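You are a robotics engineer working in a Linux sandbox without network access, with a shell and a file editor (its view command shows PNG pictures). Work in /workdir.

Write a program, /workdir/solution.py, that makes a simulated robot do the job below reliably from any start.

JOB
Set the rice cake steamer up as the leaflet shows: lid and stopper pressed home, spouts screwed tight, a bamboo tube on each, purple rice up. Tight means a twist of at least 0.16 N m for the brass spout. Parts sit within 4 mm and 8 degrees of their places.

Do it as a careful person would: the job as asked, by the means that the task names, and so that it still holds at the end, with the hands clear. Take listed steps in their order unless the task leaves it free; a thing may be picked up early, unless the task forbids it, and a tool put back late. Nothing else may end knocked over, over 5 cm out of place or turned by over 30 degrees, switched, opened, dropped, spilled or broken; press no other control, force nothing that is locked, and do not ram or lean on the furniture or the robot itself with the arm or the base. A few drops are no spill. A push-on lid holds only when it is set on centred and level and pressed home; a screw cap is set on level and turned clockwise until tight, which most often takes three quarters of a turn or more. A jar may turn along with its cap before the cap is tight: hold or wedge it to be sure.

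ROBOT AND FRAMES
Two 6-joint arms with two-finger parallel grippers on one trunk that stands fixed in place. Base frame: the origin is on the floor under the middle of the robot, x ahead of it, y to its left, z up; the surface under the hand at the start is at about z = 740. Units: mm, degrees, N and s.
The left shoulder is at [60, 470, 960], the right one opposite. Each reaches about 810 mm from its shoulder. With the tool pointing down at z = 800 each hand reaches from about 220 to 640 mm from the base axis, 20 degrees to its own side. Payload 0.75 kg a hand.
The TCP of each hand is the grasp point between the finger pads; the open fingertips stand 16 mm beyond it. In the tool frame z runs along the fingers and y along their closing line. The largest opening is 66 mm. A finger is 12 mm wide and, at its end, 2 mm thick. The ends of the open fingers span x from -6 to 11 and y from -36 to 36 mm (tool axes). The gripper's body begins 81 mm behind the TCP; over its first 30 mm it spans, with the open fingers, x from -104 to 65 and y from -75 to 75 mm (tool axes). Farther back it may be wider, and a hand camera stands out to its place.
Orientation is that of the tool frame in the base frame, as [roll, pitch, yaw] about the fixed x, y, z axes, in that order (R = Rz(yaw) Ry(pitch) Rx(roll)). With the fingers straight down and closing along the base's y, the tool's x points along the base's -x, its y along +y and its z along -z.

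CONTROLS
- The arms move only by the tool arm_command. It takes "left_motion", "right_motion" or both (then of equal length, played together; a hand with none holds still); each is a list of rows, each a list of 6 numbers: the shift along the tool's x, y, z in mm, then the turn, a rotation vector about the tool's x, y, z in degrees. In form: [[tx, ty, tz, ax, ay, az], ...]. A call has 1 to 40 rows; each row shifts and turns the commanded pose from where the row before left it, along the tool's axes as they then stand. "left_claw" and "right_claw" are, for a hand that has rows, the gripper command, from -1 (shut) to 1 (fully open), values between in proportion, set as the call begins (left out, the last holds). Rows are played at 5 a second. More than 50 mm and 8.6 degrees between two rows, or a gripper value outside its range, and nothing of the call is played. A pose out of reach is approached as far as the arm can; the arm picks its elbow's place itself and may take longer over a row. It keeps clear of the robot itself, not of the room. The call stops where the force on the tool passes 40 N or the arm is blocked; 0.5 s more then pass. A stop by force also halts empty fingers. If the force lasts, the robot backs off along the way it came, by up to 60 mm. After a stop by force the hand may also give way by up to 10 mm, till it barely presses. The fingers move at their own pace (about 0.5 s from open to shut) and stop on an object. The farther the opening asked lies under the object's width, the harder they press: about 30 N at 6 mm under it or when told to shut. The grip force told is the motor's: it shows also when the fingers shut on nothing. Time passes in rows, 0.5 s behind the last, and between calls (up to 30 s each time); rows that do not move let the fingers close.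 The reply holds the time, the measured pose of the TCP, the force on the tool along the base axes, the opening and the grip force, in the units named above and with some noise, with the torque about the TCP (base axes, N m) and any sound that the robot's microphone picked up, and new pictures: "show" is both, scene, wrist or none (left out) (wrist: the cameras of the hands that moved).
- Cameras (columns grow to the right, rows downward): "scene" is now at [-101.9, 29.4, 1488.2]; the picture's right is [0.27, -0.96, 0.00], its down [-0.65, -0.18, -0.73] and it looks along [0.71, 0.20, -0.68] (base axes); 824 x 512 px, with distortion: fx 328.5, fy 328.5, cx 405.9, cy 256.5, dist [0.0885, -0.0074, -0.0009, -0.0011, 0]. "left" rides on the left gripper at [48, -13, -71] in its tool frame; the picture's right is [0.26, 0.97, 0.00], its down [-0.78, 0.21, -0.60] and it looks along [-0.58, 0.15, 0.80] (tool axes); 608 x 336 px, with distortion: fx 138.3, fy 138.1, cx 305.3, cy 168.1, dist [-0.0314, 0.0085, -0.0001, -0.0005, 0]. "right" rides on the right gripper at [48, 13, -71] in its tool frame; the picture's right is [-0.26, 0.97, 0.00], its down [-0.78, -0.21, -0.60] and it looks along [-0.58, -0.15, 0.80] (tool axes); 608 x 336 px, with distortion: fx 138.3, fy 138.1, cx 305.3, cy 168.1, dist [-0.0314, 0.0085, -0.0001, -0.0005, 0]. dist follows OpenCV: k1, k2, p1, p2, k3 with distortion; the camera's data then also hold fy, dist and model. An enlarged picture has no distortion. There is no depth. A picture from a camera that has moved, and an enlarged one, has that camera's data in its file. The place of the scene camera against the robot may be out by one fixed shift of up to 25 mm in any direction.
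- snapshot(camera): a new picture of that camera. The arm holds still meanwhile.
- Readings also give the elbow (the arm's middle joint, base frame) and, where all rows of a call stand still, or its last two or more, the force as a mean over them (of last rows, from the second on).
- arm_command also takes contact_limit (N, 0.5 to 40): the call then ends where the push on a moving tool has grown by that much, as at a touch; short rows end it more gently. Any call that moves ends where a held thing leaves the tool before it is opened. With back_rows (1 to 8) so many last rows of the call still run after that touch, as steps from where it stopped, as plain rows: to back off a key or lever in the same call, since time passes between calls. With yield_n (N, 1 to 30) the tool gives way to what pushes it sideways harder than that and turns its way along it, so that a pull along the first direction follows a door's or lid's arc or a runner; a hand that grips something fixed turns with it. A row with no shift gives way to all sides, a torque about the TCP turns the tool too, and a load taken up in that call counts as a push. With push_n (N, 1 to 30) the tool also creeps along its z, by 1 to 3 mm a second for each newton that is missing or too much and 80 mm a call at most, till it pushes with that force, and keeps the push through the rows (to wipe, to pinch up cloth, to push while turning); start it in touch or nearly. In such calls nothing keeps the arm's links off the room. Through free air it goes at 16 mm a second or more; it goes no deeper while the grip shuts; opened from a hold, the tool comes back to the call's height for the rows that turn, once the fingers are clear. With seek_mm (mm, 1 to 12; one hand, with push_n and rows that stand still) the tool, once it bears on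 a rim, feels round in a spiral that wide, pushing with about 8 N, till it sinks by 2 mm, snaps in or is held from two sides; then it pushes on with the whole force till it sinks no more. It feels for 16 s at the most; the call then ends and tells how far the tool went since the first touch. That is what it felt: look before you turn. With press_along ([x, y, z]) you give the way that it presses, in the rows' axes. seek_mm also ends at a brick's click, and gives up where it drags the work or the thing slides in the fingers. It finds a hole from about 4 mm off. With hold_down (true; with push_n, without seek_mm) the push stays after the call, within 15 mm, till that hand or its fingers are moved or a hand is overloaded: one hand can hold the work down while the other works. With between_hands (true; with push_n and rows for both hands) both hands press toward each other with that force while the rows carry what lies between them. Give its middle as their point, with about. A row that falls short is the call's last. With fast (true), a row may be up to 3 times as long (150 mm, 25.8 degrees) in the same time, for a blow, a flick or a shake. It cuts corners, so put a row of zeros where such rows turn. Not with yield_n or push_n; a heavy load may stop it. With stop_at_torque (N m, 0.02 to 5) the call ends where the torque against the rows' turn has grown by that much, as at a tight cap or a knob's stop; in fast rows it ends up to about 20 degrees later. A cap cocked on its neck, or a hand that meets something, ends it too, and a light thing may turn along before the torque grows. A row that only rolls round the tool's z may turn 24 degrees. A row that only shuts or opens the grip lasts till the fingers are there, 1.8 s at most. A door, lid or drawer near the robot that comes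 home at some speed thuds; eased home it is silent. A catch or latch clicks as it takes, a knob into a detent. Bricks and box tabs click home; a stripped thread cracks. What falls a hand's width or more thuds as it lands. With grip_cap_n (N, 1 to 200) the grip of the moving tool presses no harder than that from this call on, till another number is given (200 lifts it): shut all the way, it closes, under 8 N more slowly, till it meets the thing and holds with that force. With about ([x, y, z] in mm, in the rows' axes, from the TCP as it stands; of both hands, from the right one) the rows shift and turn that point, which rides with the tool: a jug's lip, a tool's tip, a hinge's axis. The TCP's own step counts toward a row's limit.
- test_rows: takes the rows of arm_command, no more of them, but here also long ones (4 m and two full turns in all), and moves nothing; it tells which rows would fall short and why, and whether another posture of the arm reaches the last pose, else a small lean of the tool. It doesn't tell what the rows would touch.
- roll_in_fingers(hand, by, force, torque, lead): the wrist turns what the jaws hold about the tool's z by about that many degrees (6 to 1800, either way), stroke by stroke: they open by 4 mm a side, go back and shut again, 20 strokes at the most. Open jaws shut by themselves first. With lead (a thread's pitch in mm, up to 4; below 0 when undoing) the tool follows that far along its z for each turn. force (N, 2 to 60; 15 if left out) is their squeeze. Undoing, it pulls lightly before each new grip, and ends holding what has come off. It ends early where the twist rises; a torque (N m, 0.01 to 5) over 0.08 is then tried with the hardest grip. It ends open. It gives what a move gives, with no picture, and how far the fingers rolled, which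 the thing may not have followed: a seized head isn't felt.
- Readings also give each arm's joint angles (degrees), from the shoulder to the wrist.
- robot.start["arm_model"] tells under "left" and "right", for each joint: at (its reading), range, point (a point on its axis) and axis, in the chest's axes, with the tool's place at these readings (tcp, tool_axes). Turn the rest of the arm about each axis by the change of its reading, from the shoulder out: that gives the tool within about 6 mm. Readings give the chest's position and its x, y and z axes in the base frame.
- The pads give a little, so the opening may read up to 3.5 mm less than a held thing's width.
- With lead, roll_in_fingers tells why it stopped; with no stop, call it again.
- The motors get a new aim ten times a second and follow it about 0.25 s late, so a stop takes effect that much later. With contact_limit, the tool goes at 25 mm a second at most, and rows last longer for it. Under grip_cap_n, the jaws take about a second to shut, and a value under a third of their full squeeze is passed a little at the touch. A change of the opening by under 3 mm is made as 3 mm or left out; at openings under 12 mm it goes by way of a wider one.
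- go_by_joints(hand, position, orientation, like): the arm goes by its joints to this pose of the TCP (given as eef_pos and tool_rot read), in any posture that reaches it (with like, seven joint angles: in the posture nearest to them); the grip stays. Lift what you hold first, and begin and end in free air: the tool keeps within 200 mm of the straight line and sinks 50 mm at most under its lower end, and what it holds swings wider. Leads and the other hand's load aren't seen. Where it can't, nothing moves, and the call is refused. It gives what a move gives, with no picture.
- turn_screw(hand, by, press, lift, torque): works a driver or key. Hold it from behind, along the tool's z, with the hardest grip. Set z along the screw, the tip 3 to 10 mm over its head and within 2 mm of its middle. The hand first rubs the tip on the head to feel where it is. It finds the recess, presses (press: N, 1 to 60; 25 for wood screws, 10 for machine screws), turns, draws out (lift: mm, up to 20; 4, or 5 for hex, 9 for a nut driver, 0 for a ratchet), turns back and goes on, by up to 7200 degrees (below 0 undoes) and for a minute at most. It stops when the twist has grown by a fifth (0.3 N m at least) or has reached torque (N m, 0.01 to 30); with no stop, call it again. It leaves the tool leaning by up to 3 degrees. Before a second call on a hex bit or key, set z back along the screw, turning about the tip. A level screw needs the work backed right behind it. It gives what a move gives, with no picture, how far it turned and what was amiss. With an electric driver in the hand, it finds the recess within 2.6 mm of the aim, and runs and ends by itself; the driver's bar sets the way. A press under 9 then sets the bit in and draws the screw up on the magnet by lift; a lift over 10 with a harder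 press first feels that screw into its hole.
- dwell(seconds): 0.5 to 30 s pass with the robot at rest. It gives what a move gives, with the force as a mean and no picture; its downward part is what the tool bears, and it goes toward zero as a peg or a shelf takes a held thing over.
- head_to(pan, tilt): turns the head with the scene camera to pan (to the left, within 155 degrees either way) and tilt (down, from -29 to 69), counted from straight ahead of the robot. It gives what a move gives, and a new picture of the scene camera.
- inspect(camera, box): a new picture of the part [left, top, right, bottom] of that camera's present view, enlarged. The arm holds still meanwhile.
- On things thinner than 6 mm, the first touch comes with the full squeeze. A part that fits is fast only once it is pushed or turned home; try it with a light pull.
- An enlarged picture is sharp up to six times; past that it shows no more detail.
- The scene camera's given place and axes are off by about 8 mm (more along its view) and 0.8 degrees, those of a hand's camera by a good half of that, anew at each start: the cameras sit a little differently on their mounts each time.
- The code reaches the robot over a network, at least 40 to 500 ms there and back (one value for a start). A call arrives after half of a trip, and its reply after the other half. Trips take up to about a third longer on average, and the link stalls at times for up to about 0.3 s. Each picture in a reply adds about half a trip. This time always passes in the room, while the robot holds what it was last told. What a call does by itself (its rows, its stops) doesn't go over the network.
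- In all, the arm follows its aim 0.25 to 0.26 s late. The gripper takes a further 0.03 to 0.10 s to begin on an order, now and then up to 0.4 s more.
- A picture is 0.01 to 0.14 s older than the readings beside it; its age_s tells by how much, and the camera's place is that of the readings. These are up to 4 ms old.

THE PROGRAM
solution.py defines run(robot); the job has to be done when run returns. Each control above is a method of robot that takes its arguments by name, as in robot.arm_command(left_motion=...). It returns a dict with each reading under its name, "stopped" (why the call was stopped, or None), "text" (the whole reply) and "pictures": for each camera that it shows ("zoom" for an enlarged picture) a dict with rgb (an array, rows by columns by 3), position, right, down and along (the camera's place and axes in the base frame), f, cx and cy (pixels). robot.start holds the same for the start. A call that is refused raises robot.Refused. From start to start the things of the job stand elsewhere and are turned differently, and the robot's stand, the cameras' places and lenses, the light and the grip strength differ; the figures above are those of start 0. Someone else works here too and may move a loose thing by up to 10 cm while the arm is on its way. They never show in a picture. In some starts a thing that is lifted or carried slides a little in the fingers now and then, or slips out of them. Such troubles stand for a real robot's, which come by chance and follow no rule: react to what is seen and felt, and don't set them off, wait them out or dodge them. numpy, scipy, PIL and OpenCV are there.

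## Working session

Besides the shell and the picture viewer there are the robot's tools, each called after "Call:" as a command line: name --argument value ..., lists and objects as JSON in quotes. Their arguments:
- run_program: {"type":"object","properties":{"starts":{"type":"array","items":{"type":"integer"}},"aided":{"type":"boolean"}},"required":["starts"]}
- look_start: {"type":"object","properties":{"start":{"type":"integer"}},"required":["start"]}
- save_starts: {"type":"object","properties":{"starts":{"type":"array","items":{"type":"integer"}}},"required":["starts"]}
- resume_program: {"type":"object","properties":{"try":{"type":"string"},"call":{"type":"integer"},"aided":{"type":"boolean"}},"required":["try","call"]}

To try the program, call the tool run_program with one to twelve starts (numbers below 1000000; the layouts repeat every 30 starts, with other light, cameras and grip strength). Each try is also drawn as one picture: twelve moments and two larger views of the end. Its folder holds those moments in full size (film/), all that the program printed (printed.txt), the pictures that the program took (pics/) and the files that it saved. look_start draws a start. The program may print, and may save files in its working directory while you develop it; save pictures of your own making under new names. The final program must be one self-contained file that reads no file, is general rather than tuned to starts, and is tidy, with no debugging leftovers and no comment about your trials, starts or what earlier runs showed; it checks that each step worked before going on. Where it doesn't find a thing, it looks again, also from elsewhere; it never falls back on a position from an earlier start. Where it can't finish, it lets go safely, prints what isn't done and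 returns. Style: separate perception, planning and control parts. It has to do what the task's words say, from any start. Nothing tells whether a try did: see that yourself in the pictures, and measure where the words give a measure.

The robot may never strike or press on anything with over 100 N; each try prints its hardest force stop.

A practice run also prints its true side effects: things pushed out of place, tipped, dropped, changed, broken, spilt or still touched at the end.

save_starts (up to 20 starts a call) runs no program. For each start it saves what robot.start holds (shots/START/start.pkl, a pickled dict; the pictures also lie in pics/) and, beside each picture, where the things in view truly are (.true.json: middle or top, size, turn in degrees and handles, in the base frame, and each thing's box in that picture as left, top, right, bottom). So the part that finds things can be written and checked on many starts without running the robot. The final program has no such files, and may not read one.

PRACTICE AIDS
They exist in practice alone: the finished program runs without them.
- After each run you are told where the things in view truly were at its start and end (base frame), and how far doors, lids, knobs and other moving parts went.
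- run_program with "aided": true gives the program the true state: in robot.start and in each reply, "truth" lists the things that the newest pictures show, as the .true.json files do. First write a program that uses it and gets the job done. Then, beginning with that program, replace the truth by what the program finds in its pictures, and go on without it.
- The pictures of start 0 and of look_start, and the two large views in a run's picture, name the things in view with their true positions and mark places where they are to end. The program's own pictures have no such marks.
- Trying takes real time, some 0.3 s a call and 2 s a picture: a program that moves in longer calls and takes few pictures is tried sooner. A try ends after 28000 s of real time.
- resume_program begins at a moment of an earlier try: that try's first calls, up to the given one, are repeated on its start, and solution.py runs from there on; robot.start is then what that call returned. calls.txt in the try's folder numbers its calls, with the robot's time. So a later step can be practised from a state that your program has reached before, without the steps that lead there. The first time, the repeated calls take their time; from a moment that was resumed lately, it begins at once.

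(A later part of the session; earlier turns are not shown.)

```bash
cd /workdir; cat src/30_belief.py src/36_world.py
```

```text
# ====================================================================== perception
# Every pose (things, cameras, the arms' true postures) is a frame in one tree, and
# one Kalman filter holds the errors of them all. Each picture in which known edges
# are found therefore corrects the things and the robot's calibration alike.

class Belief:
    def __init__(self):
        self.cov, self.owners = np.zeros((0, 0)), []

    def add(self, owner, sigma):
        first = len(self.cov)
        self.cov = np.pad(self.cov, (0, len(sigma)))
        index = slice(first, len(self.cov))
        self.cov[index, index] = np.diag(np.square(sigma))
        self.owners.append(owner)
        return index

    def fade(self, index, keep, cov):
        """Keeps a share of what is known about some errors and adds new doubt."""
        self.cov[index, :] *= keep
        self.cov[:, index] *= keep
        self.cov[index, index] += cov

    def update(self, G, noise, information, pull):
        """Takes in a measurement of G @ errors + noise, given in information form."""
        spread = G @ self.cov @ G.T + noise
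        gain = self.cov @ G.T @ inv(np.eye(len(G)) + information @ spread)
        self.cov -= gain @ information @ G @ self.cov
        self.cov = (self.cov + self.cov.T) / 2
        step = gain @ pull
        for owner in self.owners:
            owner.correct(step[owner.index])


class Frame:
    """A pose relative to a parent frame, with doubt along and about its own axes."""

    def __init__(self, belief, T, sigma, parent=None):
        self.belief, self.T, self.parent = belief, T, parent
        self.index = belief.add(self, sigma)

    @property
    def pose(self):
        return self.T if self.parent is None else self.parent.pose @ self.T

    def correct(self, step):
        self.T = self.T @ from_step(step)

    def jacobian(self):
        """How each error of the belief moves this frame."""
        J = np.zeros((6, len(self.belief.cov))) if self.parent is None else self.parent.jacobian()
        J[:, self.index] += adjoint(self.pose)
        return J


class Posture:
    """Where the joints truly put the hand: the readings, plus offsets and sag under gravity."""

    def __init__(self, belief, side):
        self.belief, self.side, self.q = belief, side, np.zeros(6)
        self.errors = np.zeros(15)      # place of the shoulder, joint offsets, sag per N m
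        self.index = belief.add(self, [4, 4, 4, 1.5, 1.5, 1.5, 3, 3, 4, 0, 0.1, 0.2, 0.8, 0.8, 0.8])

    def deviation(self, q):
        return self.errors[3:9] + self.errors[9:] * gravity_torques(self.side, q)

    @property
    def base(self):
        return shift(*self.errors[:3])

    @property
    def pose(self):
        return self.base @ tool_pose(self.side, self.q + self.deviation(self.q))

    def correct(self, step):
        self.errors = self.errors + step

    def jacobian(self):
        frames = joint_frames(self.side, self.q + self.deviation(self.q))
        joints = np.array([adjoint(self.base @ T)[:, 3 + axis] for T, axis in zip(frames, JOINT_AXES)]).T
        J = np.zeros((6, len(self.belief.cov)))
        J[:, self.index] = np.c_[np.eye(6, 3), joints, joints * gravity_torques(self.side, self.q)]
        return J


class Hand:
    """What is known of one arm and its gripper."""
    SLACK = np.array([0.6, 0.6, 0.6, 0.15, 0.15, 0.2])      # what no calibration explains

    def __init__(self, belief, side, start):
        self.belief, self.side, self.gap, self.held = belief, side, FULL_GAP, None
        self.posture = Posture(belief, side)
        self.tool = Frame(belief, np.eye(4), self.SLACK, self.posture)
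        mount = inv(read_pose(start, side)) @ camera_pose(start["pictures"][side])
        mount[:3, 3] = [48, -12.7 * SIDES[side], -70.8]
        self.camera = Frame(belief, mount, [3.5, 3.5, 4.5, 0.4, 0.4, 0.4], self.tool)
        self.fingers = Thing(belief, None, np.eye(4), np.zeros(6), self.tool)
        self.note(read_pose(start, side), FULL_GAP)

    @property
    def pose(self):
        return self.tool.pose

    @property
    def joints(self):
        """The true joint angles."""
        return self.posture.q + self.posture.deviation(self.posture.q)

    def note(self, reading, gap):
        q = solve_joints(self.side, reading)
        keep = np.exp(-norm(q - self.posture.q) / 30)
        self.belief.fade(self.tool.index, keep, np.diag((1 - keep ** 2) * self.SLACK ** 2))
        self.tool.T = from_step(keep * to_step(self.tool.T))
        self.posture.q, self.gap = q, gap
        self.fingers.kind = Kind("fingers", 0, 30, [Rod(*edge) for edge in finger_edges(gap)])

    def joints_for(self, T):
        """True joint angles that bring the tool to a pose."""
        return solve_joints(self.side, inv(self.posture.base) @ T @ inv(self.tool.T))

    def pose_at(self, joints):
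        return self.posture.base @ tool_pose(self.side, joints) @ self.tool.T

    def balls(self, joints, gap=None, limbs=True):
        """Centres and radii of balls that cover the arm, with the fingers if a gap is given."""
        local = palm_balls(self.side) if gap is None else np.vstack([palm_balls(self.side), finger_balls(gap)])
        frames = [self.posture.base @ T for T in joint_frames(self.side, joints)]
        centres, radii = apply(frames[-1] @ self.tool.T, local[:, :3]), local[:, 3]
        if not limbs:
            return centres, radii
        limb_centres, limb_radii = limb_balls(frames)
        return np.concatenate([centres, limb_centres], -2), np.r_[radii, limb_radii]

    def hides(self, points, eye, grow=1.0):
        centres, radii = self.balls(self.joints)
        d, c = (eye - points)[:, None], centres - points[:, None]
        along = np.clip((c * d).sum(-1) / (d * d).sum(-1), 0, 1)
        hidden = ((norm(c - along[..., None] * d) < radii + grow) & (norm(centres - eye) > radii + 20)).any(1)
        local, eye = apply(inv(self.pose), points), apply(inv(self.pose), [eye])[0]
        for sign in (1, -1):
            faces = ConvexHull(finger_corners(self.gap, sign)).equations
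            outside, rate = local @ faces[:, :3].T + faces[:, 3] - grow, (eye - local) @ faces[:, :3].T
            t = -outside / np.where(np.abs(rate) < 1e-9, 1e-9, rate)
            hidden |= np.where(rate < 0, t, 0).max(1) < np.where(rate < 0, 1, t).min(1)
        return hidden


class Thing(Frame):
    def __init__(self, belief, kind, T, sigma, parent=None):
        super().__init__(belief, T, sigma, parent)
        self.kind, self.fitted, self.lost = kind, False, False

    @property
    def chain(self):
        """The thing and those that it rides on."""
        return [self] + (self.parent.chain if isinstance(self.parent, Thing) else [])

    @property
    def middle(self):
        return apply(self.pose, [[0, 0, self.kind.height / 2]])[0]

    @property
    def upright(self):
        return lean(self.pose) < 20

    def doubt(self, sigma, axes, keep=1.0):
        """Adds doubt along and about other axes, turning about the origin of those."""
        A = adjoint(inv(self.pose) @ axes)
        self.belief.fade(self.index, keep, A @ np.diag(np.square(sigma)) @ A.T)

    def put(self, T, sigma, axes=None):
        """Forgets the old pose. The new one is doubted along the base axes unless others are given."""
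        self.parent, self.T = None, T
        self.doubt(sigma, shift(*self.middle) if axes is None else axes, keep=0.0)

    def attach(self, parent):
        """From now on the thing rides with another frame, or with none."""
        pose, before = self.pose, self.jacobian()
        self.parent, self.T = parent, pose if parent is None else inv(parent.pose) @ pose
        change = np.eye(len(self.belief.cov))
        change[self.index] += adjoint(inv(pose)) @ (before - self.jacobian())
        self.belief.cov = change @ self.belief.cov @ change.T

    def hides(self, points, eye, grow=1.0):
        local = apply(inv(self.pose), np.vstack([points, eye]))
        return np.any([piece.hides(local[:-1], local[-1], grow) for piece in self.kind.pieces], 0)

    def distance(self, points):
        return self.kind.distance(apply(inv(self.pose), points))


def read_pose(reply, side):
    roll, pitch, yaw = reply[side + "_tool_rot"]
    return shift(*reply[side + "_eef_pos"]) @ rz(yaw) @ ry(pitch) @ rx(roll)


def camera_pose(picture):
    T = shift(*picture["position"])
    U, _, V = np.linalg.svd(np.array([picture[axis] for axis in ("right", "down", "along")], float).T)
    T[:3, :3] = U @ V
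    return T



class World:
    """What the robot believes about itself and the table, and the looking that keeps it true."""
    GOOD_FIT = 0.42

    def __init__(self, robot):
        self.robot, self.belief, self.known, self.sounds = robot, Belief(), [], []
        self.hands = {side: Hand(self.belief, side, robot.start) for side in SIDES}
        self.head, self.pictures, self.reply = None, dict(robot.start["pictures"]), robot.start

    def note(self, reply):
        self.reply = reply
        self.sounds += [reply["heard"]] if reply.get("heard") else []
        for side, hand in self.hands.items():
            hand.note(read_pose(reply, side), reply[side + "_finger_gap"])
        return reply

    @property
    def things(self):
        return [thing for thing in self.known if not any(link.lost for link in thing.chain)]

    def all(self, *kinds):
        return [thing for thing in self.things if thing.kind in kinds]

    def one(self, kind):
        if not self.all(kind):
            raise Setback(f"the {kind.name} is not to be seen")
        return self.all(kind)[0]

    def group(self, thing):
        """A thing and all that rides on it."""
        return [other for other in self.things if thing in other.chain]

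    def add(self, kind, T, sigma):
        """A thing that is newly found, or found again."""
        thing = next((thing for thing in self.known if thing.lost and thing.kind is kind), None)
        if thing is None:
            thing = Thing(self.belief, kind, T, np.zeros(6))
            self.known.append(thing)
        thing.put(T, sigma)
        thing.lost = thing.fitted = False
        return thing

    def floor(self, spots):
        """The points of the table, a tray or the lid that lie at some places."""
        points = np.c_[spots, np.full(len(spots), TABLE)]
        for tray in self.all(BLUE_TRAY, GREEN_TRAY):
            inside = np.all(np.abs(apply(inv(tray.pose), points)[:, :2]) < [117, 132], 1)
            points[inside, 2] = TABLE + TRAY_FLOOR
        for lid in self.all(LID):
            if lean(lid.pose) < 5:
                points[norm(spots - lid.middle[:2]) < LID.radius, 2] = lid.pose[2, 3] + LID_TOP
        return points

    def aim_head(self):
        reply = self.note(self.robot.head_to(pan=0, tilt=50))
        self.pictures["scene"] = reply["pictures"]["scene"]
        self.head = Frame(self.belief, camera_pose(self.pictures["scene"]), [13, 13, 16, 0.7, 0.7, 0.7])

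    def camera(self, name):
        return self.head if name == "scene" else self.hands[name].camera

    def view(self, name, points=None, margin=0.0):
        """A new picture of a camera: whole, or enlarged around some points."""
        box = None if points is None else self.box(name, points, margin)
        if box is None:
            return View(self.robot.snapshot(camera=name)["pictures"][name], self.camera(name))
        return View(self.robot.inspect(camera=name, box=box)["pictures"]["zoom"], self.camera(name))

    def expected_view(self, name):
        """A camera's present view without a new picture; good for geometry only."""
        return View(self.pictures[name], self.camera(name))

    def box(self, name, points, margin):
        whole = self.expected_view(name)
        pixels = whole.project(points)
        pad = margin * whole.focus[0] / norm(points - whole.eye).min()
        low, high = np.maximum(pixels.min(0) - pad, 0), np.minimum(pixels.max(0) + pad, whole.size)
        share = max(*((high - low) / whole.size), 1 / 6 if name == "scene" else 1 / 4)
        if share > 0.75 or np.any(high <= low):
            return None
        corner = np.clip((low + high - share * whole.size) / 2, 0, (1 - share) * whole.size)
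        return [float(v) for v in np.round([*corner, *(corner + share * whole.size - 0.1)], 1)]

    def look(self, name, things, margin=15.0, also=()):
        """Enlarges some things in a camera and fits them; gives those that were found."""
        view = self.view(name, np.vstack([corners(thing.kind, thing.pose) for thing in things]), margin)
        return self.register(view, [*things, *also])

    def blockers(self, thing=None):
        others = [other for other in self.things if other is not thing and other.kind not in FLAT]
        return others + [hand for hand in self.hands.values() if thing is not hand.fingers]

    def shown(self, view, thing):
        """The share of a thing's outline that a view should show."""
        outline = Outline(view, thing.kind, thing.pose, self.blockers(thing))
        return outline.share if len(outline) >= 12 else 0.0

    def relation(self, view, things):
        """How the belief's errors move some things in a view, and the noise of fitting them there."""
        G = np.vstack([adjoint(inv(t.pose)) @ (t.jacobian() - view.frame.jacobian()) for t in things])
        return G, block_diag(*[outline_noise(view, t.kind, t.pose) for t in things])

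    def register(self, view, things):
        """Fits things to a view and corrects the belief with those that fit well."""
        things = [thing for thing in dict.fromkeys(things) if self.shown(view, thing) > 0.1]
        if not things:
            return []
        G, noise = self.relation(view, things)
        match = Match(view, [t.kind for t in things], [t.pose for t in things], G @ self.belief.cov @ G.T + noise,
                      [self.blockers(t) for t in things])
        good = [score > self.GOOD_FIT and colour_fits(view, t.kind, match.pose(i), self.blockers(t))
                for i, (t, score) in enumerate(zip(things, match.scores))]
        use = np.repeat(good, 6)
        self.belief.update(G, noise, match.information * np.outer(use, use), match.pull * use)
        return [thing for thing, ok in zip(things, good) if ok]

    def expect(self, thing, height, axis, value, sigma, frame=None):
        """Takes in a coordinate, in some frame, of the point at a height on a thing's axis."""
        axes, J = (np.eye(4), 0.0) if frame is None else (frame.pose, frame.jacobian())
        point, direction = apply(thing.pose, [height * UP])[0], axes[:3, axis]
        G = np.r_[direction, np.radians(np.cross(point, direction))] @ (thing.jacobian() - J)
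        error = value - (point - axes[:3, 3]) @ direction
        self.belief.update(G[None], 0.0, np.eye(1) / sigma ** 2, np.array([error]) / sigma ** 2)

    def seat(self, thing, place):
        """Takes in that a thing is fitted at a place, however it is turned there."""
        thing.attach(place.base)
        thing.fitted = True
        T = shift(*place.poses[0, :3, 3]) @ rz(bearing(thing.T[:3, 0]))
        G = adjoint(inv(thing.pose)) @ (thing.jacobian() - place.base.jacobian())
        information = np.diag([8.0, 8.0, 4.0, 8.0, 8.0, 0.0])
        self.belief.update(G, 0.0, information, information @ to_step(inv(thing.T) @ T))


def corners(kind, T):
    r = kind.radius * 0.9
    return apply(T, np.array(combinations([-r, r], [-r, r], [0, kind.height])).T)


def colour_fits(view, kind, T, blockers):
    """Whether a thing at that pose shows its proper colours, as far as it shows at all."""
    if not kind.paints:
        return True
    points = apply(T, kind.probes)
    points = points[view.shows(view.project(points))]
    for blocker in blockers:
        points = points[~blocker.hides(points, view.eye)]
    return len(points) < 2 or view.at(view.paint(kind.paints), points).mean() > 0.25


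def outline_noise(view, kind, T):
    """How far a fitted outline may mislead, from blur and from the model's simplicity."""
    middle = apply(inv(view.frame.pose) @ T, on_axis(kind.height / 2))[0]
    axes = view.frame.pose @ shift(*middle) @ rz(bearing(middle)) @ ry(np.degrees(np.arccos(unit(middle)[2])))
    across = 0.12 + 0.25 * norm(middle) / view.focus[0]
    along, about = 0.2 + 2 * across * norm(middle) / kind.size / 2, np.degrees(2 * across / kind.size)
    A = adjoint(inv(T) @ axes)
    return A @ np.diag(np.square([across, across, along, about, about, about])) @ A.T
```

```bash
cd /workdir; cat src/38_survey.py src/32_edges.py
```

```text
def floor_grid(pitch, low=(150, -620), high=(800, 620)):
    return np.array(combinations(*[np.arange(a, b, pitch) for a, b in zip(low, high)])).T


def propose(view, kind, spots, rests, known=(), count=6):
    """Likely poses of a kind of thing in a view, the best first. Each of the ways of resting is tried
    at each of the spots, by colour and then by those edges that the known things do not explain."""
    spots = spots[view.at(np.ones(view.size[::-1]), spots + kind.height / 3 * UP) > 0]
    if len(spots) == 0:
        return []
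    per_mm = view.focus[0] / np.median(norm(spots - view.eye))
    colours = colour_scores(view, kind, spots, rests, per_mm) if kind.paints else np.ones((len(rests), len(spots)))
    maps, found = view.edge_maps(max(0.5 * kind.pitch * per_mm, 1.0)) * uncovered(view, known), []
    cells = np.floor(spots[:, :2] / (40 + kind.radius)) @ [1000, 1]
    for rest, colour in zip(rests, colours):
        for cell in np.unique(cells[colour > 0.3]):
            chosen = np.flatnonzero((cells == cell) & (colour > 0.3))
            chosen = chosen[colour[chosen] > 0.7 * colour[chosen].max()]
            anchor = shift(*spots[chosen].mean(0)) @ rest
            outline = Outline(view, kind, anchor, spacing=max(4, kind.size * per_mm / 8))
            if len(outline) >= 12:
                points = apply(rest, outline.points) + spots[chosen, None]
                support = view.edge_support(maps, view.project(points), outline.at(anchor)[1])
                scores = support * outline.share ** 0.5 * (0.5 + colour[chosen])
                found.append((scores.max(), shift(*spots[chosen[scores.argmax()]]) @ rest))
    poses, marks = [], on_axis(0, kind.height) + [0.3 * kind.radius * (len(kind.turns) > 1), 0, 0]
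    for _, T in sorted(found, key=lambda entry: -entry[0]):
        if len(poses) < count and all(norm(apply(T, marks) - apply(other, marks)).max() > 12 for other in poses):
            poses.append(T)
    return poses


def uncovered(view, things):
    """A mask of the picture without some things' silhouettes."""
    mask = np.ones(view.size[::-1], np.uint8)
    for thing in things:
        points = apply(thing.pose, Outline(view, thing.kind, thing.pose).points)
        if len(points) > 2:
            cv2.fillConvexPoly(mask, cv2.convexHull(view.project(points).astype(np.int32)), 0)
    return cv2.erode(mask, np.ones((7, 7)))


def colour_scores(view, kind, spots, rests, per_mm):
    """For each rest and spot, the share of the thing that would have its proper colour."""
    paint, reach = view.paint(kind.paints), 1 + int(min(2 * kind.size, 120) * per_mm)
    nearby = cv2.dilate(cv2.blur(view.paint(kind.paints[:1]), (5, 5)), np.ones((reach, reach)))
    scores, likely = np.zeros((len(rests), len(spots))), {}
    for rest, score in zip(rests, scores):
        level = round(apply(rest, on_axis(kind.height / 2))[0, 2])
        if level not in likely:
            likely[level] = view.at(nearby, spots + level * UP) > 0.4
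        score[likely[level]] = view.at(paint, apply(rest, kind.probes) + spots[likely[level], None]).mean(1)
    return scores


def evidence(match):
    """How much speaks for a fit: its edges and, on a tube, the rice at the upper end."""
    kind, view = match.kinds[0], match.view
    rice = view.at(view.paint(["rice"]), apply(match.pose(0), on_axis(149)))[0] if kind is TUBE else 0.0
    return (match.scores[0] - 0.3) * match.outlines[0].share + 0.15 * rice


def rest_doubt(kind, T, sideways):
    """Doubt, along and about the base axes, of a thing that rests on a floor."""
    if kind is LID:
        return [sideways, sideways, 2, 2, 2, 3]
    if kind.lying is None:
        return [sideways, sideways, 0.5, 0.3, 0.3, 3]
    return [sideways, sideways, 1, 1.5, 1.5, 3] if abs(T[2, 2]) > 0.99 else [sideways, sideways, 2, 4, 4, 7]


class Surveyor:
    """Finds the things that are not known yet, or are no longer where they were."""
    CENSUS = {BLUE_TRAY: 1, GREEN_TRAY: 1, BOILER: 1, LID: 1, LEAFLET: 1, TUBE: 3, SPOUT: 3, CORK: 1}
    SURE_FIT, CLEAR_FIT = 0.55, 0.7

    def __init__(self, world):
        self.world = world

    def missing(self, kind):
        return self.CENSUS[kind] - sum(thing.kind is kind and not thing.lost for thing in self.world.known)

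    def survey(self):
        """Checks what is known against the scene camera, and searches its view for the rest."""
        tiles = [self.world.view("scene", np.array(combinations([250, 850], [y - 220, y + 220], [TABLE])).T)
                 for y in (330, 0, -330)]
        for thing in self.world.things:
            if thing.parent is None:
                self.verify(max(tiles, key=lambda view: self.world.shown(view, thing)), thing)
        large = [kind for kind in (BLUE_TRAY, GREEN_TRAY, BOILER, LID, LEAFLET) if self.missing(kind)]
        whole = self.world.view("scene") if large else None
        for kind in large:
            self.find_large(whole, kind)
        self.find_small(tiles)

    def verify(self, view, thing):
        """Gives up a thing, or what stands loose on it, if it should show and does not."""
        thing.doubt([3, 3, 0, 0, 0, 2], shift(*thing.middle))
        group = self.world.group(thing)
        expected = [other for other in group if self.world.shown(view, other) > 0.4]
        found = self.world.register(view, group)
        if thing in expected and thing not in found:
            thing.lost = True
            return
        for other in expected:
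            other.lost = other not in found and (other.kind is TUBE or not other.fitted)

    def find_large(self, whole, kind):
        """Finds a large thing roughly in the whole picture, then exactly in an enlarged one."""
        grid = floor_grid(kind.pitch)
        spots, rests = np.c_[grid, np.full(len(grid), TABLE)], kind.rests()
        if kind is LID:
            over = [spots[norm(grid - boiler.middle[:2]) < 60] + 102 * UP for boiler in self.world.all(BOILER)]
            spots = np.vstack([self.world.floor(grid), *over])
        if kind is LEAFLET:
            spots = spots[spots[:, 0] > max([400] + [boiler.middle[0] for boiler in self.world.all(BOILER)])]
        rough = propose(whole, kind, spots, rests[:1] if kind in (BOILER, LID) else rests)
        for T in [T for T in rough if self.vacant(kind, T)][:3]:
            view = self.world.view("scene", corners(kind, T), 30)
            grid = floor_grid(kind.pitch / 2, T[:2, 3] - 12, T[:2, 3] + 13)
            former = [thing.pose for thing in self.world.known if thing.kind is kind]
            for thing in self.find([view], kind, np.c_[grid, np.full(len(grid), T[2, 3])], rests):
                if kind is BOILER:
                    self.turn_to_handles(view, thing, bearing(former[0][:3, 0]) if former else 0.0)
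                return

    def turn_to_handles(self, view, boiler, former):
        """The boiler's heading is the one that puts its handles on the darkest pixels."""
        bars = np.vstack([np.linspace(rod.a, rod.b, 8) for rod in boiler_handles()])
        headings = former + np.arange(-90.0, 90.0)
        points = apply(shift(*boiler.pose[:3, 3]) @ rz(headings), bars)
        tones = view.at(view.tones.mean(2), points)
        shown = ~boiler.hides(points.reshape(-1, 3), view.eye).reshape(tones.shape) & (tones > 0)
        darkness = ((np.median(tones) - tones) * shown).sum(1)
        boiler.put(shift(*boiler.pose[:3, 3]) @ rz(headings[darkness.argmax()]), rest_doubt(BOILER, boiler.pose, 20))
        self.world.register(view, self.world.group(boiler))

    def find_small(self, views, reach=2000.0):
        """Searches the floor, so far from the camera, for the tubes, spouts and stopper that are missing."""
        for kind in (TUBE, SPOUT, CORK):
            spots = self.world.floor(floor_grid(kind.pitch))
            for perch in self.perches(kind):
                spots = np.vstack([spots[norm(spots - perch) > 25], perch])
            for rests in ([] if kind is SPOUT else [kind.rests()[:2]]) + [kind.rests()]:
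                if self.missing(kind) and views:
                    self.find(views, kind, spots[norm(spots - views[0].eye) < reach], rests)

    def perches(self, kind):
        """Where on the shut lid a kind of thing may sit."""
        points = {CORK: [[0, 0, LID.height - CORK_PLUG + 2]], SPOUT: np.c_[STUDS, [LID_TOP + 4] * 3],
                  TUBE: np.c_[STUDS, [LID_TOP + NUT_TOP] * 3]}[kind]
        return [point for lid in self.world.all(LID) if lid.fitted for point in apply(lid.pose, points)]

    def hiding_places(self):
        """Points worth a look from elsewhere: first those behind tall things, then all over the table."""
        spots = [thing.middle[:2] + unit(thing.middle - self.world.head.pose[:3, 3])[:2] * (thing.kind.radius + 90)
                 for thing in self.world.all(TUBE) + self.world.all(BOILER) if not thing.fitted]
        return self.world.floor(np.vstack([*spots, floor_grid(220, (380, -440), (700, 450))]))

    def find(self, views, kind, spots, rests):
        """Adds the things of a kind that fit surely; those that fit clearly go first, as they may hide others."""
        found = []
        for least in (self.CLEAR_FIT, self.SURE_FIT) if kind.lying else (World.GOOD_FIT,):
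            known, missing = self.world.all(TUBE, SPOUT, CORK), self.missing(kind)
            trials = [self.trial(view, kind, T) for view in views if missing
                      for T in propose(view, kind, spots, rests, known, 4 + 3 * missing) if self.vacant(kind, T)]
            for match in sorted(trials, key=evidence, reverse=True):
                if self.missing(kind) and match.scores[0] > least and evidence(match) > 0.08 \
                        and self.vacant(kind, match.pose(0)) \
                        and colour_fits(match.view, kind, match.pose(0), self.world.blockers()):
                    found.append(self.world.add(kind, match.poses[0], rest_doubt(kind, match.poses[0], 50)))
                    self.world.belief.update(*self.world.relation(match.view, found[-1:]), match.information, match.pull)
        return found

    def trial(self, view, kind, T):
        middle = apply(T, on_axis(kind.height / 2))[0]
        A = adjoint(inv(T) @ shift(*middle))
        farther = A[:, :3] @ (middle - view.eye) * 0.02
        spread = A @ np.diag(np.square(rest_doubt(kind, T, 0.7 * kind.pitch))) @ A.T + np.outer(farther, farther)
        return Match(view, [kind], [T], spread + outline_noise(view, kind, T), [self.world.blockers()])

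    def vacant(self, kind, T):
        """Whether a thing could be at a pose without passing through the known ones."""
        core = apply(T, on_axis(*np.linspace(0.45, 0.9, 5) * kind.height))
        solids = [thing for thing in self.world.things if thing.kind not in FLAT]
        return kind in FLAT or all(thing.distance(core).min() > 6 for thing in solids)

class View:
    """A picture together with the frame of its camera."""
    DIRECTIONS, WHITE = 8, np.float32([0.07, 0.13])

    def __init__(self, picture, frame):
        self.frame, self.rgb, self.chroma, self.maps = frame, picture["rgb"], None, (None, None)
        self.size = np.array(self.rgb.shape[1::-1])
        self.focus = np.array([picture["f"], picture.get("fy", picture["f"])])
        self.centre, self.distortion = np.array([picture["cx"], picture["cy"]]), picture.get("dist")
        self.tones = cv2.GaussianBlur(np.log(self.rgb.astype(np.float32) + 12), (0, 0), 0.9)

    @property
    def eye(self):
        return self.frame.pose[:3, 3]

    def lens(self, points):
        n = points[..., :2] / np.maximum(points[..., 2:], 1e-3)
        if self.distortion is not None:
            k1, k2, p1, p2, k3 = self.distortion
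            x, y = n[..., 0], n[..., 1]
            r2 = np.minimum(x * x + y * y, 9)
            gain = 1 + r2 * (k1 + r2 * (k2 + r2 * k3))
            n = np.stack([x * gain + 2 * p1 * x * y + p2 * (r2 + 2 * x * x),
                          y * gain + p1 * (r2 + 2 * y * y) + 2 * p2 * x * y], -1)
        return n * self.focus + self.centre

    def project(self, points):
        return self.lens(apply(inv(self.frame.pose), points))

    def shows(self, pixels, border=3):
        return np.all((pixels > border) & (pixels < self.size - 1 - border), -1)

    def at(self, image, points):
        """Values of an image where some points show; zero outside the picture."""
        seen = apply(inv(self.frame.pose), points)
        pixels = self.lens(seen)
        index = np.clip(np.round(pixels), 0, self.size - 1).astype(int)
        return image[index[..., 1], index[..., 0]] * (self.shows(pixels, 0) & (seen[..., 2] > 10))

    def paint(self, names):
        """How well each pixel has one of some colours, from 0 to 1."""
        if self.chroma is None:
            tones = np.log(cv2.GaussianBlur(self.rgb, (0, 0), 1.0).astype(np.float32) + 4)
            self.chroma = tones[..., :2] - tones[..., 1:]
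            greys = self.chroma[(norm(self.chroma - self.WHITE) < 0.2) & (tones[..., 1] > 4)]
            self.chroma -= np.median(np.vstack([greys, self.WHITE]), 0)
        misses = [((self.chroma - paint[:2]) / paint[2:]) ** 2 for paint in np.float32([PAINTS[n] for n in names])]
        return np.exp(-0.5 * np.min([miss[..., 0] + miss[..., 1] for miss in misses], 0))

    def edges(self, pixels, normals, reach):
        """The strongest edges along each normal: their offsets in pixels, and weights from 0 to 1."""
        steps = np.arange(-reach - 1.5, reach + 1.6, 0.5)
        line = pixels[:, None] + steps[:, None] * normals[:, None]
        tones = sum(cv2.remap(self.tones, (line + k * normals[:, None, ::-1] * [1, -1]).astype(np.float32), None,
                              cv2.INTER_CUBIC, borderMode=cv2.BORDER_REPLICATE) for k in (-1.5, 0, 1.5)) / 3
        slope = norm(tones[:, 2:] - tones[:, :-2])
        before, at, after = slope[:, :-2], slope[:, 1:-1], slope[:, 2:]
        peaks = np.where((at > before) & (at >= after), at, 0)
        offsets = steps[2:-2] + 0.25 * (before - after) / np.minimum(before - 2 * at + after, -1e-9)
        best = np.argsort(-peaks, 1)[:, :4]
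        peaks, offsets = np.take_along_axis(peaks, best, 1), np.take_along_axis(offsets, best, 1)
        return np.where(peaks > 0, offsets, 0), peaks ** 2 / (peaks ** 2 + 0.07 ** 2)

    def edge_maps(self, blur):
        """For each direction of the normal, how clearly an edge runs near each pixel."""
        level = round(np.log(blur) / np.log(1.4))
        if self.maps[0] != level:
            tones = cv2.GaussianBlur(self.tones, (0, 0), 0.8)
            gx, gy = (cv2.Sobel(tones, -1, *order) / 8 for order in ((1, 0), (0, 1)))
            xx, xy, yy = (np.einsum("ijk,ijk->ij", a, b) for a, b in ((gx, gx), (gx, gy), (gy, gy)))
            strength, size = (xx + yy) / (xx + yy + 0.04 ** 2), 2 * np.hypot(2 * xy, xx - yy) + 1e-12
            blur, wide, maps = 1.4 ** level, int(7 * 1.4 ** level + 7) | 1, []
            for angle in np.linspace(0, 2 * np.pi, self.DIRECTIONS, endpoint=False, dtype=np.float32):
                agreement = 0.5 + ((xx - yy) * np.cos(angle) + 2 * xy * np.sin(angle)) / size
                near = cv2.GaussianBlur(strength * agreement * agreement * agreement, (0, 0), blur)
                maps.append(near - 0.6 * cv2.blur(cv2.blur(near, (wide, wide)), (wide, wide)))
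            self.maps = level, np.array(maps)
        return self.maps[1]

    def edge_support(self, maps, pixels, normals):
        """Mean of the edge maps along outlines; pixels may hold many outlines."""
        which = np.round(bearing(normals) / 180 * self.DIRECTIONS).astype(int) % self.DIRECTIONS
        at = np.clip(np.round(pixels), 0, self.size - 1).astype(int)
        return (maps[which, at[..., 1], at[..., 0]] * self.shows(pixels, 1)).mean(-1)


class Outline:
    """The edges of a kind of thing at some pose, as far as a view can show them."""

    def __init__(self, view, kind, T, blockers=(), spacing=4):
        eye = apply(inv(T), [view.eye])[0]
        edge = np.vstack([piece.outline(eye, spacing * norm(eye) / view.focus[0]) for piece in kind.pieces])
        edge = edge[~np.any([piece.hides(edge[:, :3], eye, -0.05) for piece in kind.pieces], 0)]
        whole, seen = len(edge), apply(inv(view.frame.pose) @ T, edge[:, :3])
        edge = edge[view.shows(view.lens(seen)) & (seen[:, 2] > 10)]
        for blocker in blockers:
            edge = edge[~blocker.hides(apply(T, edge[:, :3]), view.eye)]
        self.view, self.points, self.directions = view, edge[:, :3], edge[:, 3:]
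        self.share = len(edge) / max(whole, 1)

    def __len__(self):
        return len(self.points)

    def at(self, T):
        """Pixels, normals, and how the pixels follow a small step of the thing."""
        seen = inv(self.view.frame.pose) @ T
        pixels = self.view.lens(apply(seen, self.points))
        by_shift = np.stack([self.view.lens(apply(seen, self.points + 0.05 * axis)) - pixels
                             for axis in np.eye(3)], -1) / 0.05
        by_turn = np.radians(np.cross(self.points[:, None], by_shift))
        along = unit(np.einsum("nij,nj->ni", by_shift, self.directions))
        return pixels, along[:, ::-1] * [-1, 1], np.concatenate([by_shift, by_turn], -1)


class Match:
    """Fits the outlines of some things to a view, within their joint doubt."""
    SEARCH_SIZE = 5000

    def __init__(self, view, kinds, poses, spread, blockers):
        self.view, self.kinds, self.poses, self.spread, self.blockers = view, kinds, poses, spread, blockers
        self.precision = inv(spread + 1e-6 * np.eye(len(spread)))
        self.steps = np.zeros(len(spread))
        self.trace()
        scale = self.search()
        for scale in np.geomspace(scale, 0.8, 4):
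            self.trace()
            self.refine(scale)
        self.refine(0.8)

    def pose(self, i):
        return self.poses[i] @ from_step(self.steps[6 * i:6 * i + 6])

    def trace(self):
        self.outlines = [Outline(self.view, kind, self.pose(i), self.blockers[i])
                         for i, kind in enumerate(self.kinds)]

    def linearise(self):
        parts = [outline.at(self.pose(i)) for i, outline in enumerate(self.outlines)]
        owner = np.repeat(np.arange(len(parts)), [len(outline) for outline in self.outlines])
        pixels, normals, own = (np.concatenate(column) for column in zip(*parts))
        flow = np.zeros((len(owner), 2, len(parts), 6))
        flow[np.arange(len(owner)), :, owner] = own
        return pixels, normals, flow.reshape(len(owner), 2, len(self.steps)), owner

    def search(self):
        """Tries a grid over the ways in which the doubt moves the outlines most; gives the error left."""
        pixels, normals, flow, _ = self.linearise()
        if len(pixels) < 10:
            return 1.0
        some = np.linspace(0, len(pixels) - 1, min(len(pixels), 200)).astype(int)
        pixels, normals, flow = pixels[some], normals[some], flow[some]
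        root = np.linalg.cholesky(self.spread + 1e-6 * np.eye(len(self.spread)))
        _, sizes, modes = np.linalg.svd(np.einsum("ni,nij->nj", normals, flow) @ root / np.sqrt(len(pixels)), False)
        if sizes[0] < 1.5:
            return 2.0
        for pitch in np.geomspace(1.2, 40, 40):
            halves = np.round(3 * sizes / pitch - 0.3).astype(int)[:6]
            if np.prod(2 * halves + 1) <= self.SEARCH_SIZE:
                break
        draws = np.array(combinations(*[np.arange(-h, h + 1) * pitch / (s + 1e-9) for h, s in zip(halves, sizes)])).T
        steps = draws @ modes[:len(halves)] @ root.T
        support = self.view.edge_support(self.view.edge_maps(0.8 * pitch),
                                         pixels + np.einsum("nij,kj->kni", flow, steps), normals)
        self.steps = steps[np.argmax(support - 0.012 * support.max() * (draws ** 2).sum(1))]
        return max(2.0, 1.2 * pitch)

    def refine(self, scale):
        pixels, normals, flow, owner = self.linearise()
        count = len(self.kinds)
        self.information, self.pull = np.zeros((6 * count, 6 * count)), np.zeros(6 * count)
        self.scores = np.zeros(count)
        if len(pixels) == 0:
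            return
        offsets, weights = self.view.edges(pixels, normals, int(2.5 * scale + 1))
        J = np.einsum("ni,nij->nj", normals, flow)
        offsets, steps = offsets + (J @ self.steps)[:, None], self.steps
        for _ in range(8):
            near = weights * np.exp(-0.5 * ((offsets - (J @ steps)[:, None]) / scale) ** 2)
            trust = 1 / (near.sum(1) + 0.15) / (4 * scale ** 2)
            self.information = J.T @ (J * (trust * near.sum(1))[:, None])
            self.pull = J.T @ (trust * (near * offsets).sum(1))
            steps = np.linalg.solve(self.information + self.precision, self.pull)
        self.steps = steps
        hits = (weights * np.exp(-0.5 * (offsets - (J @ steps)[:, None]) ** 2)).max(1)
        self.scores = np.bincount(owner, hits, count) / np.maximum(np.bincount(owner, None, count), 1)
```

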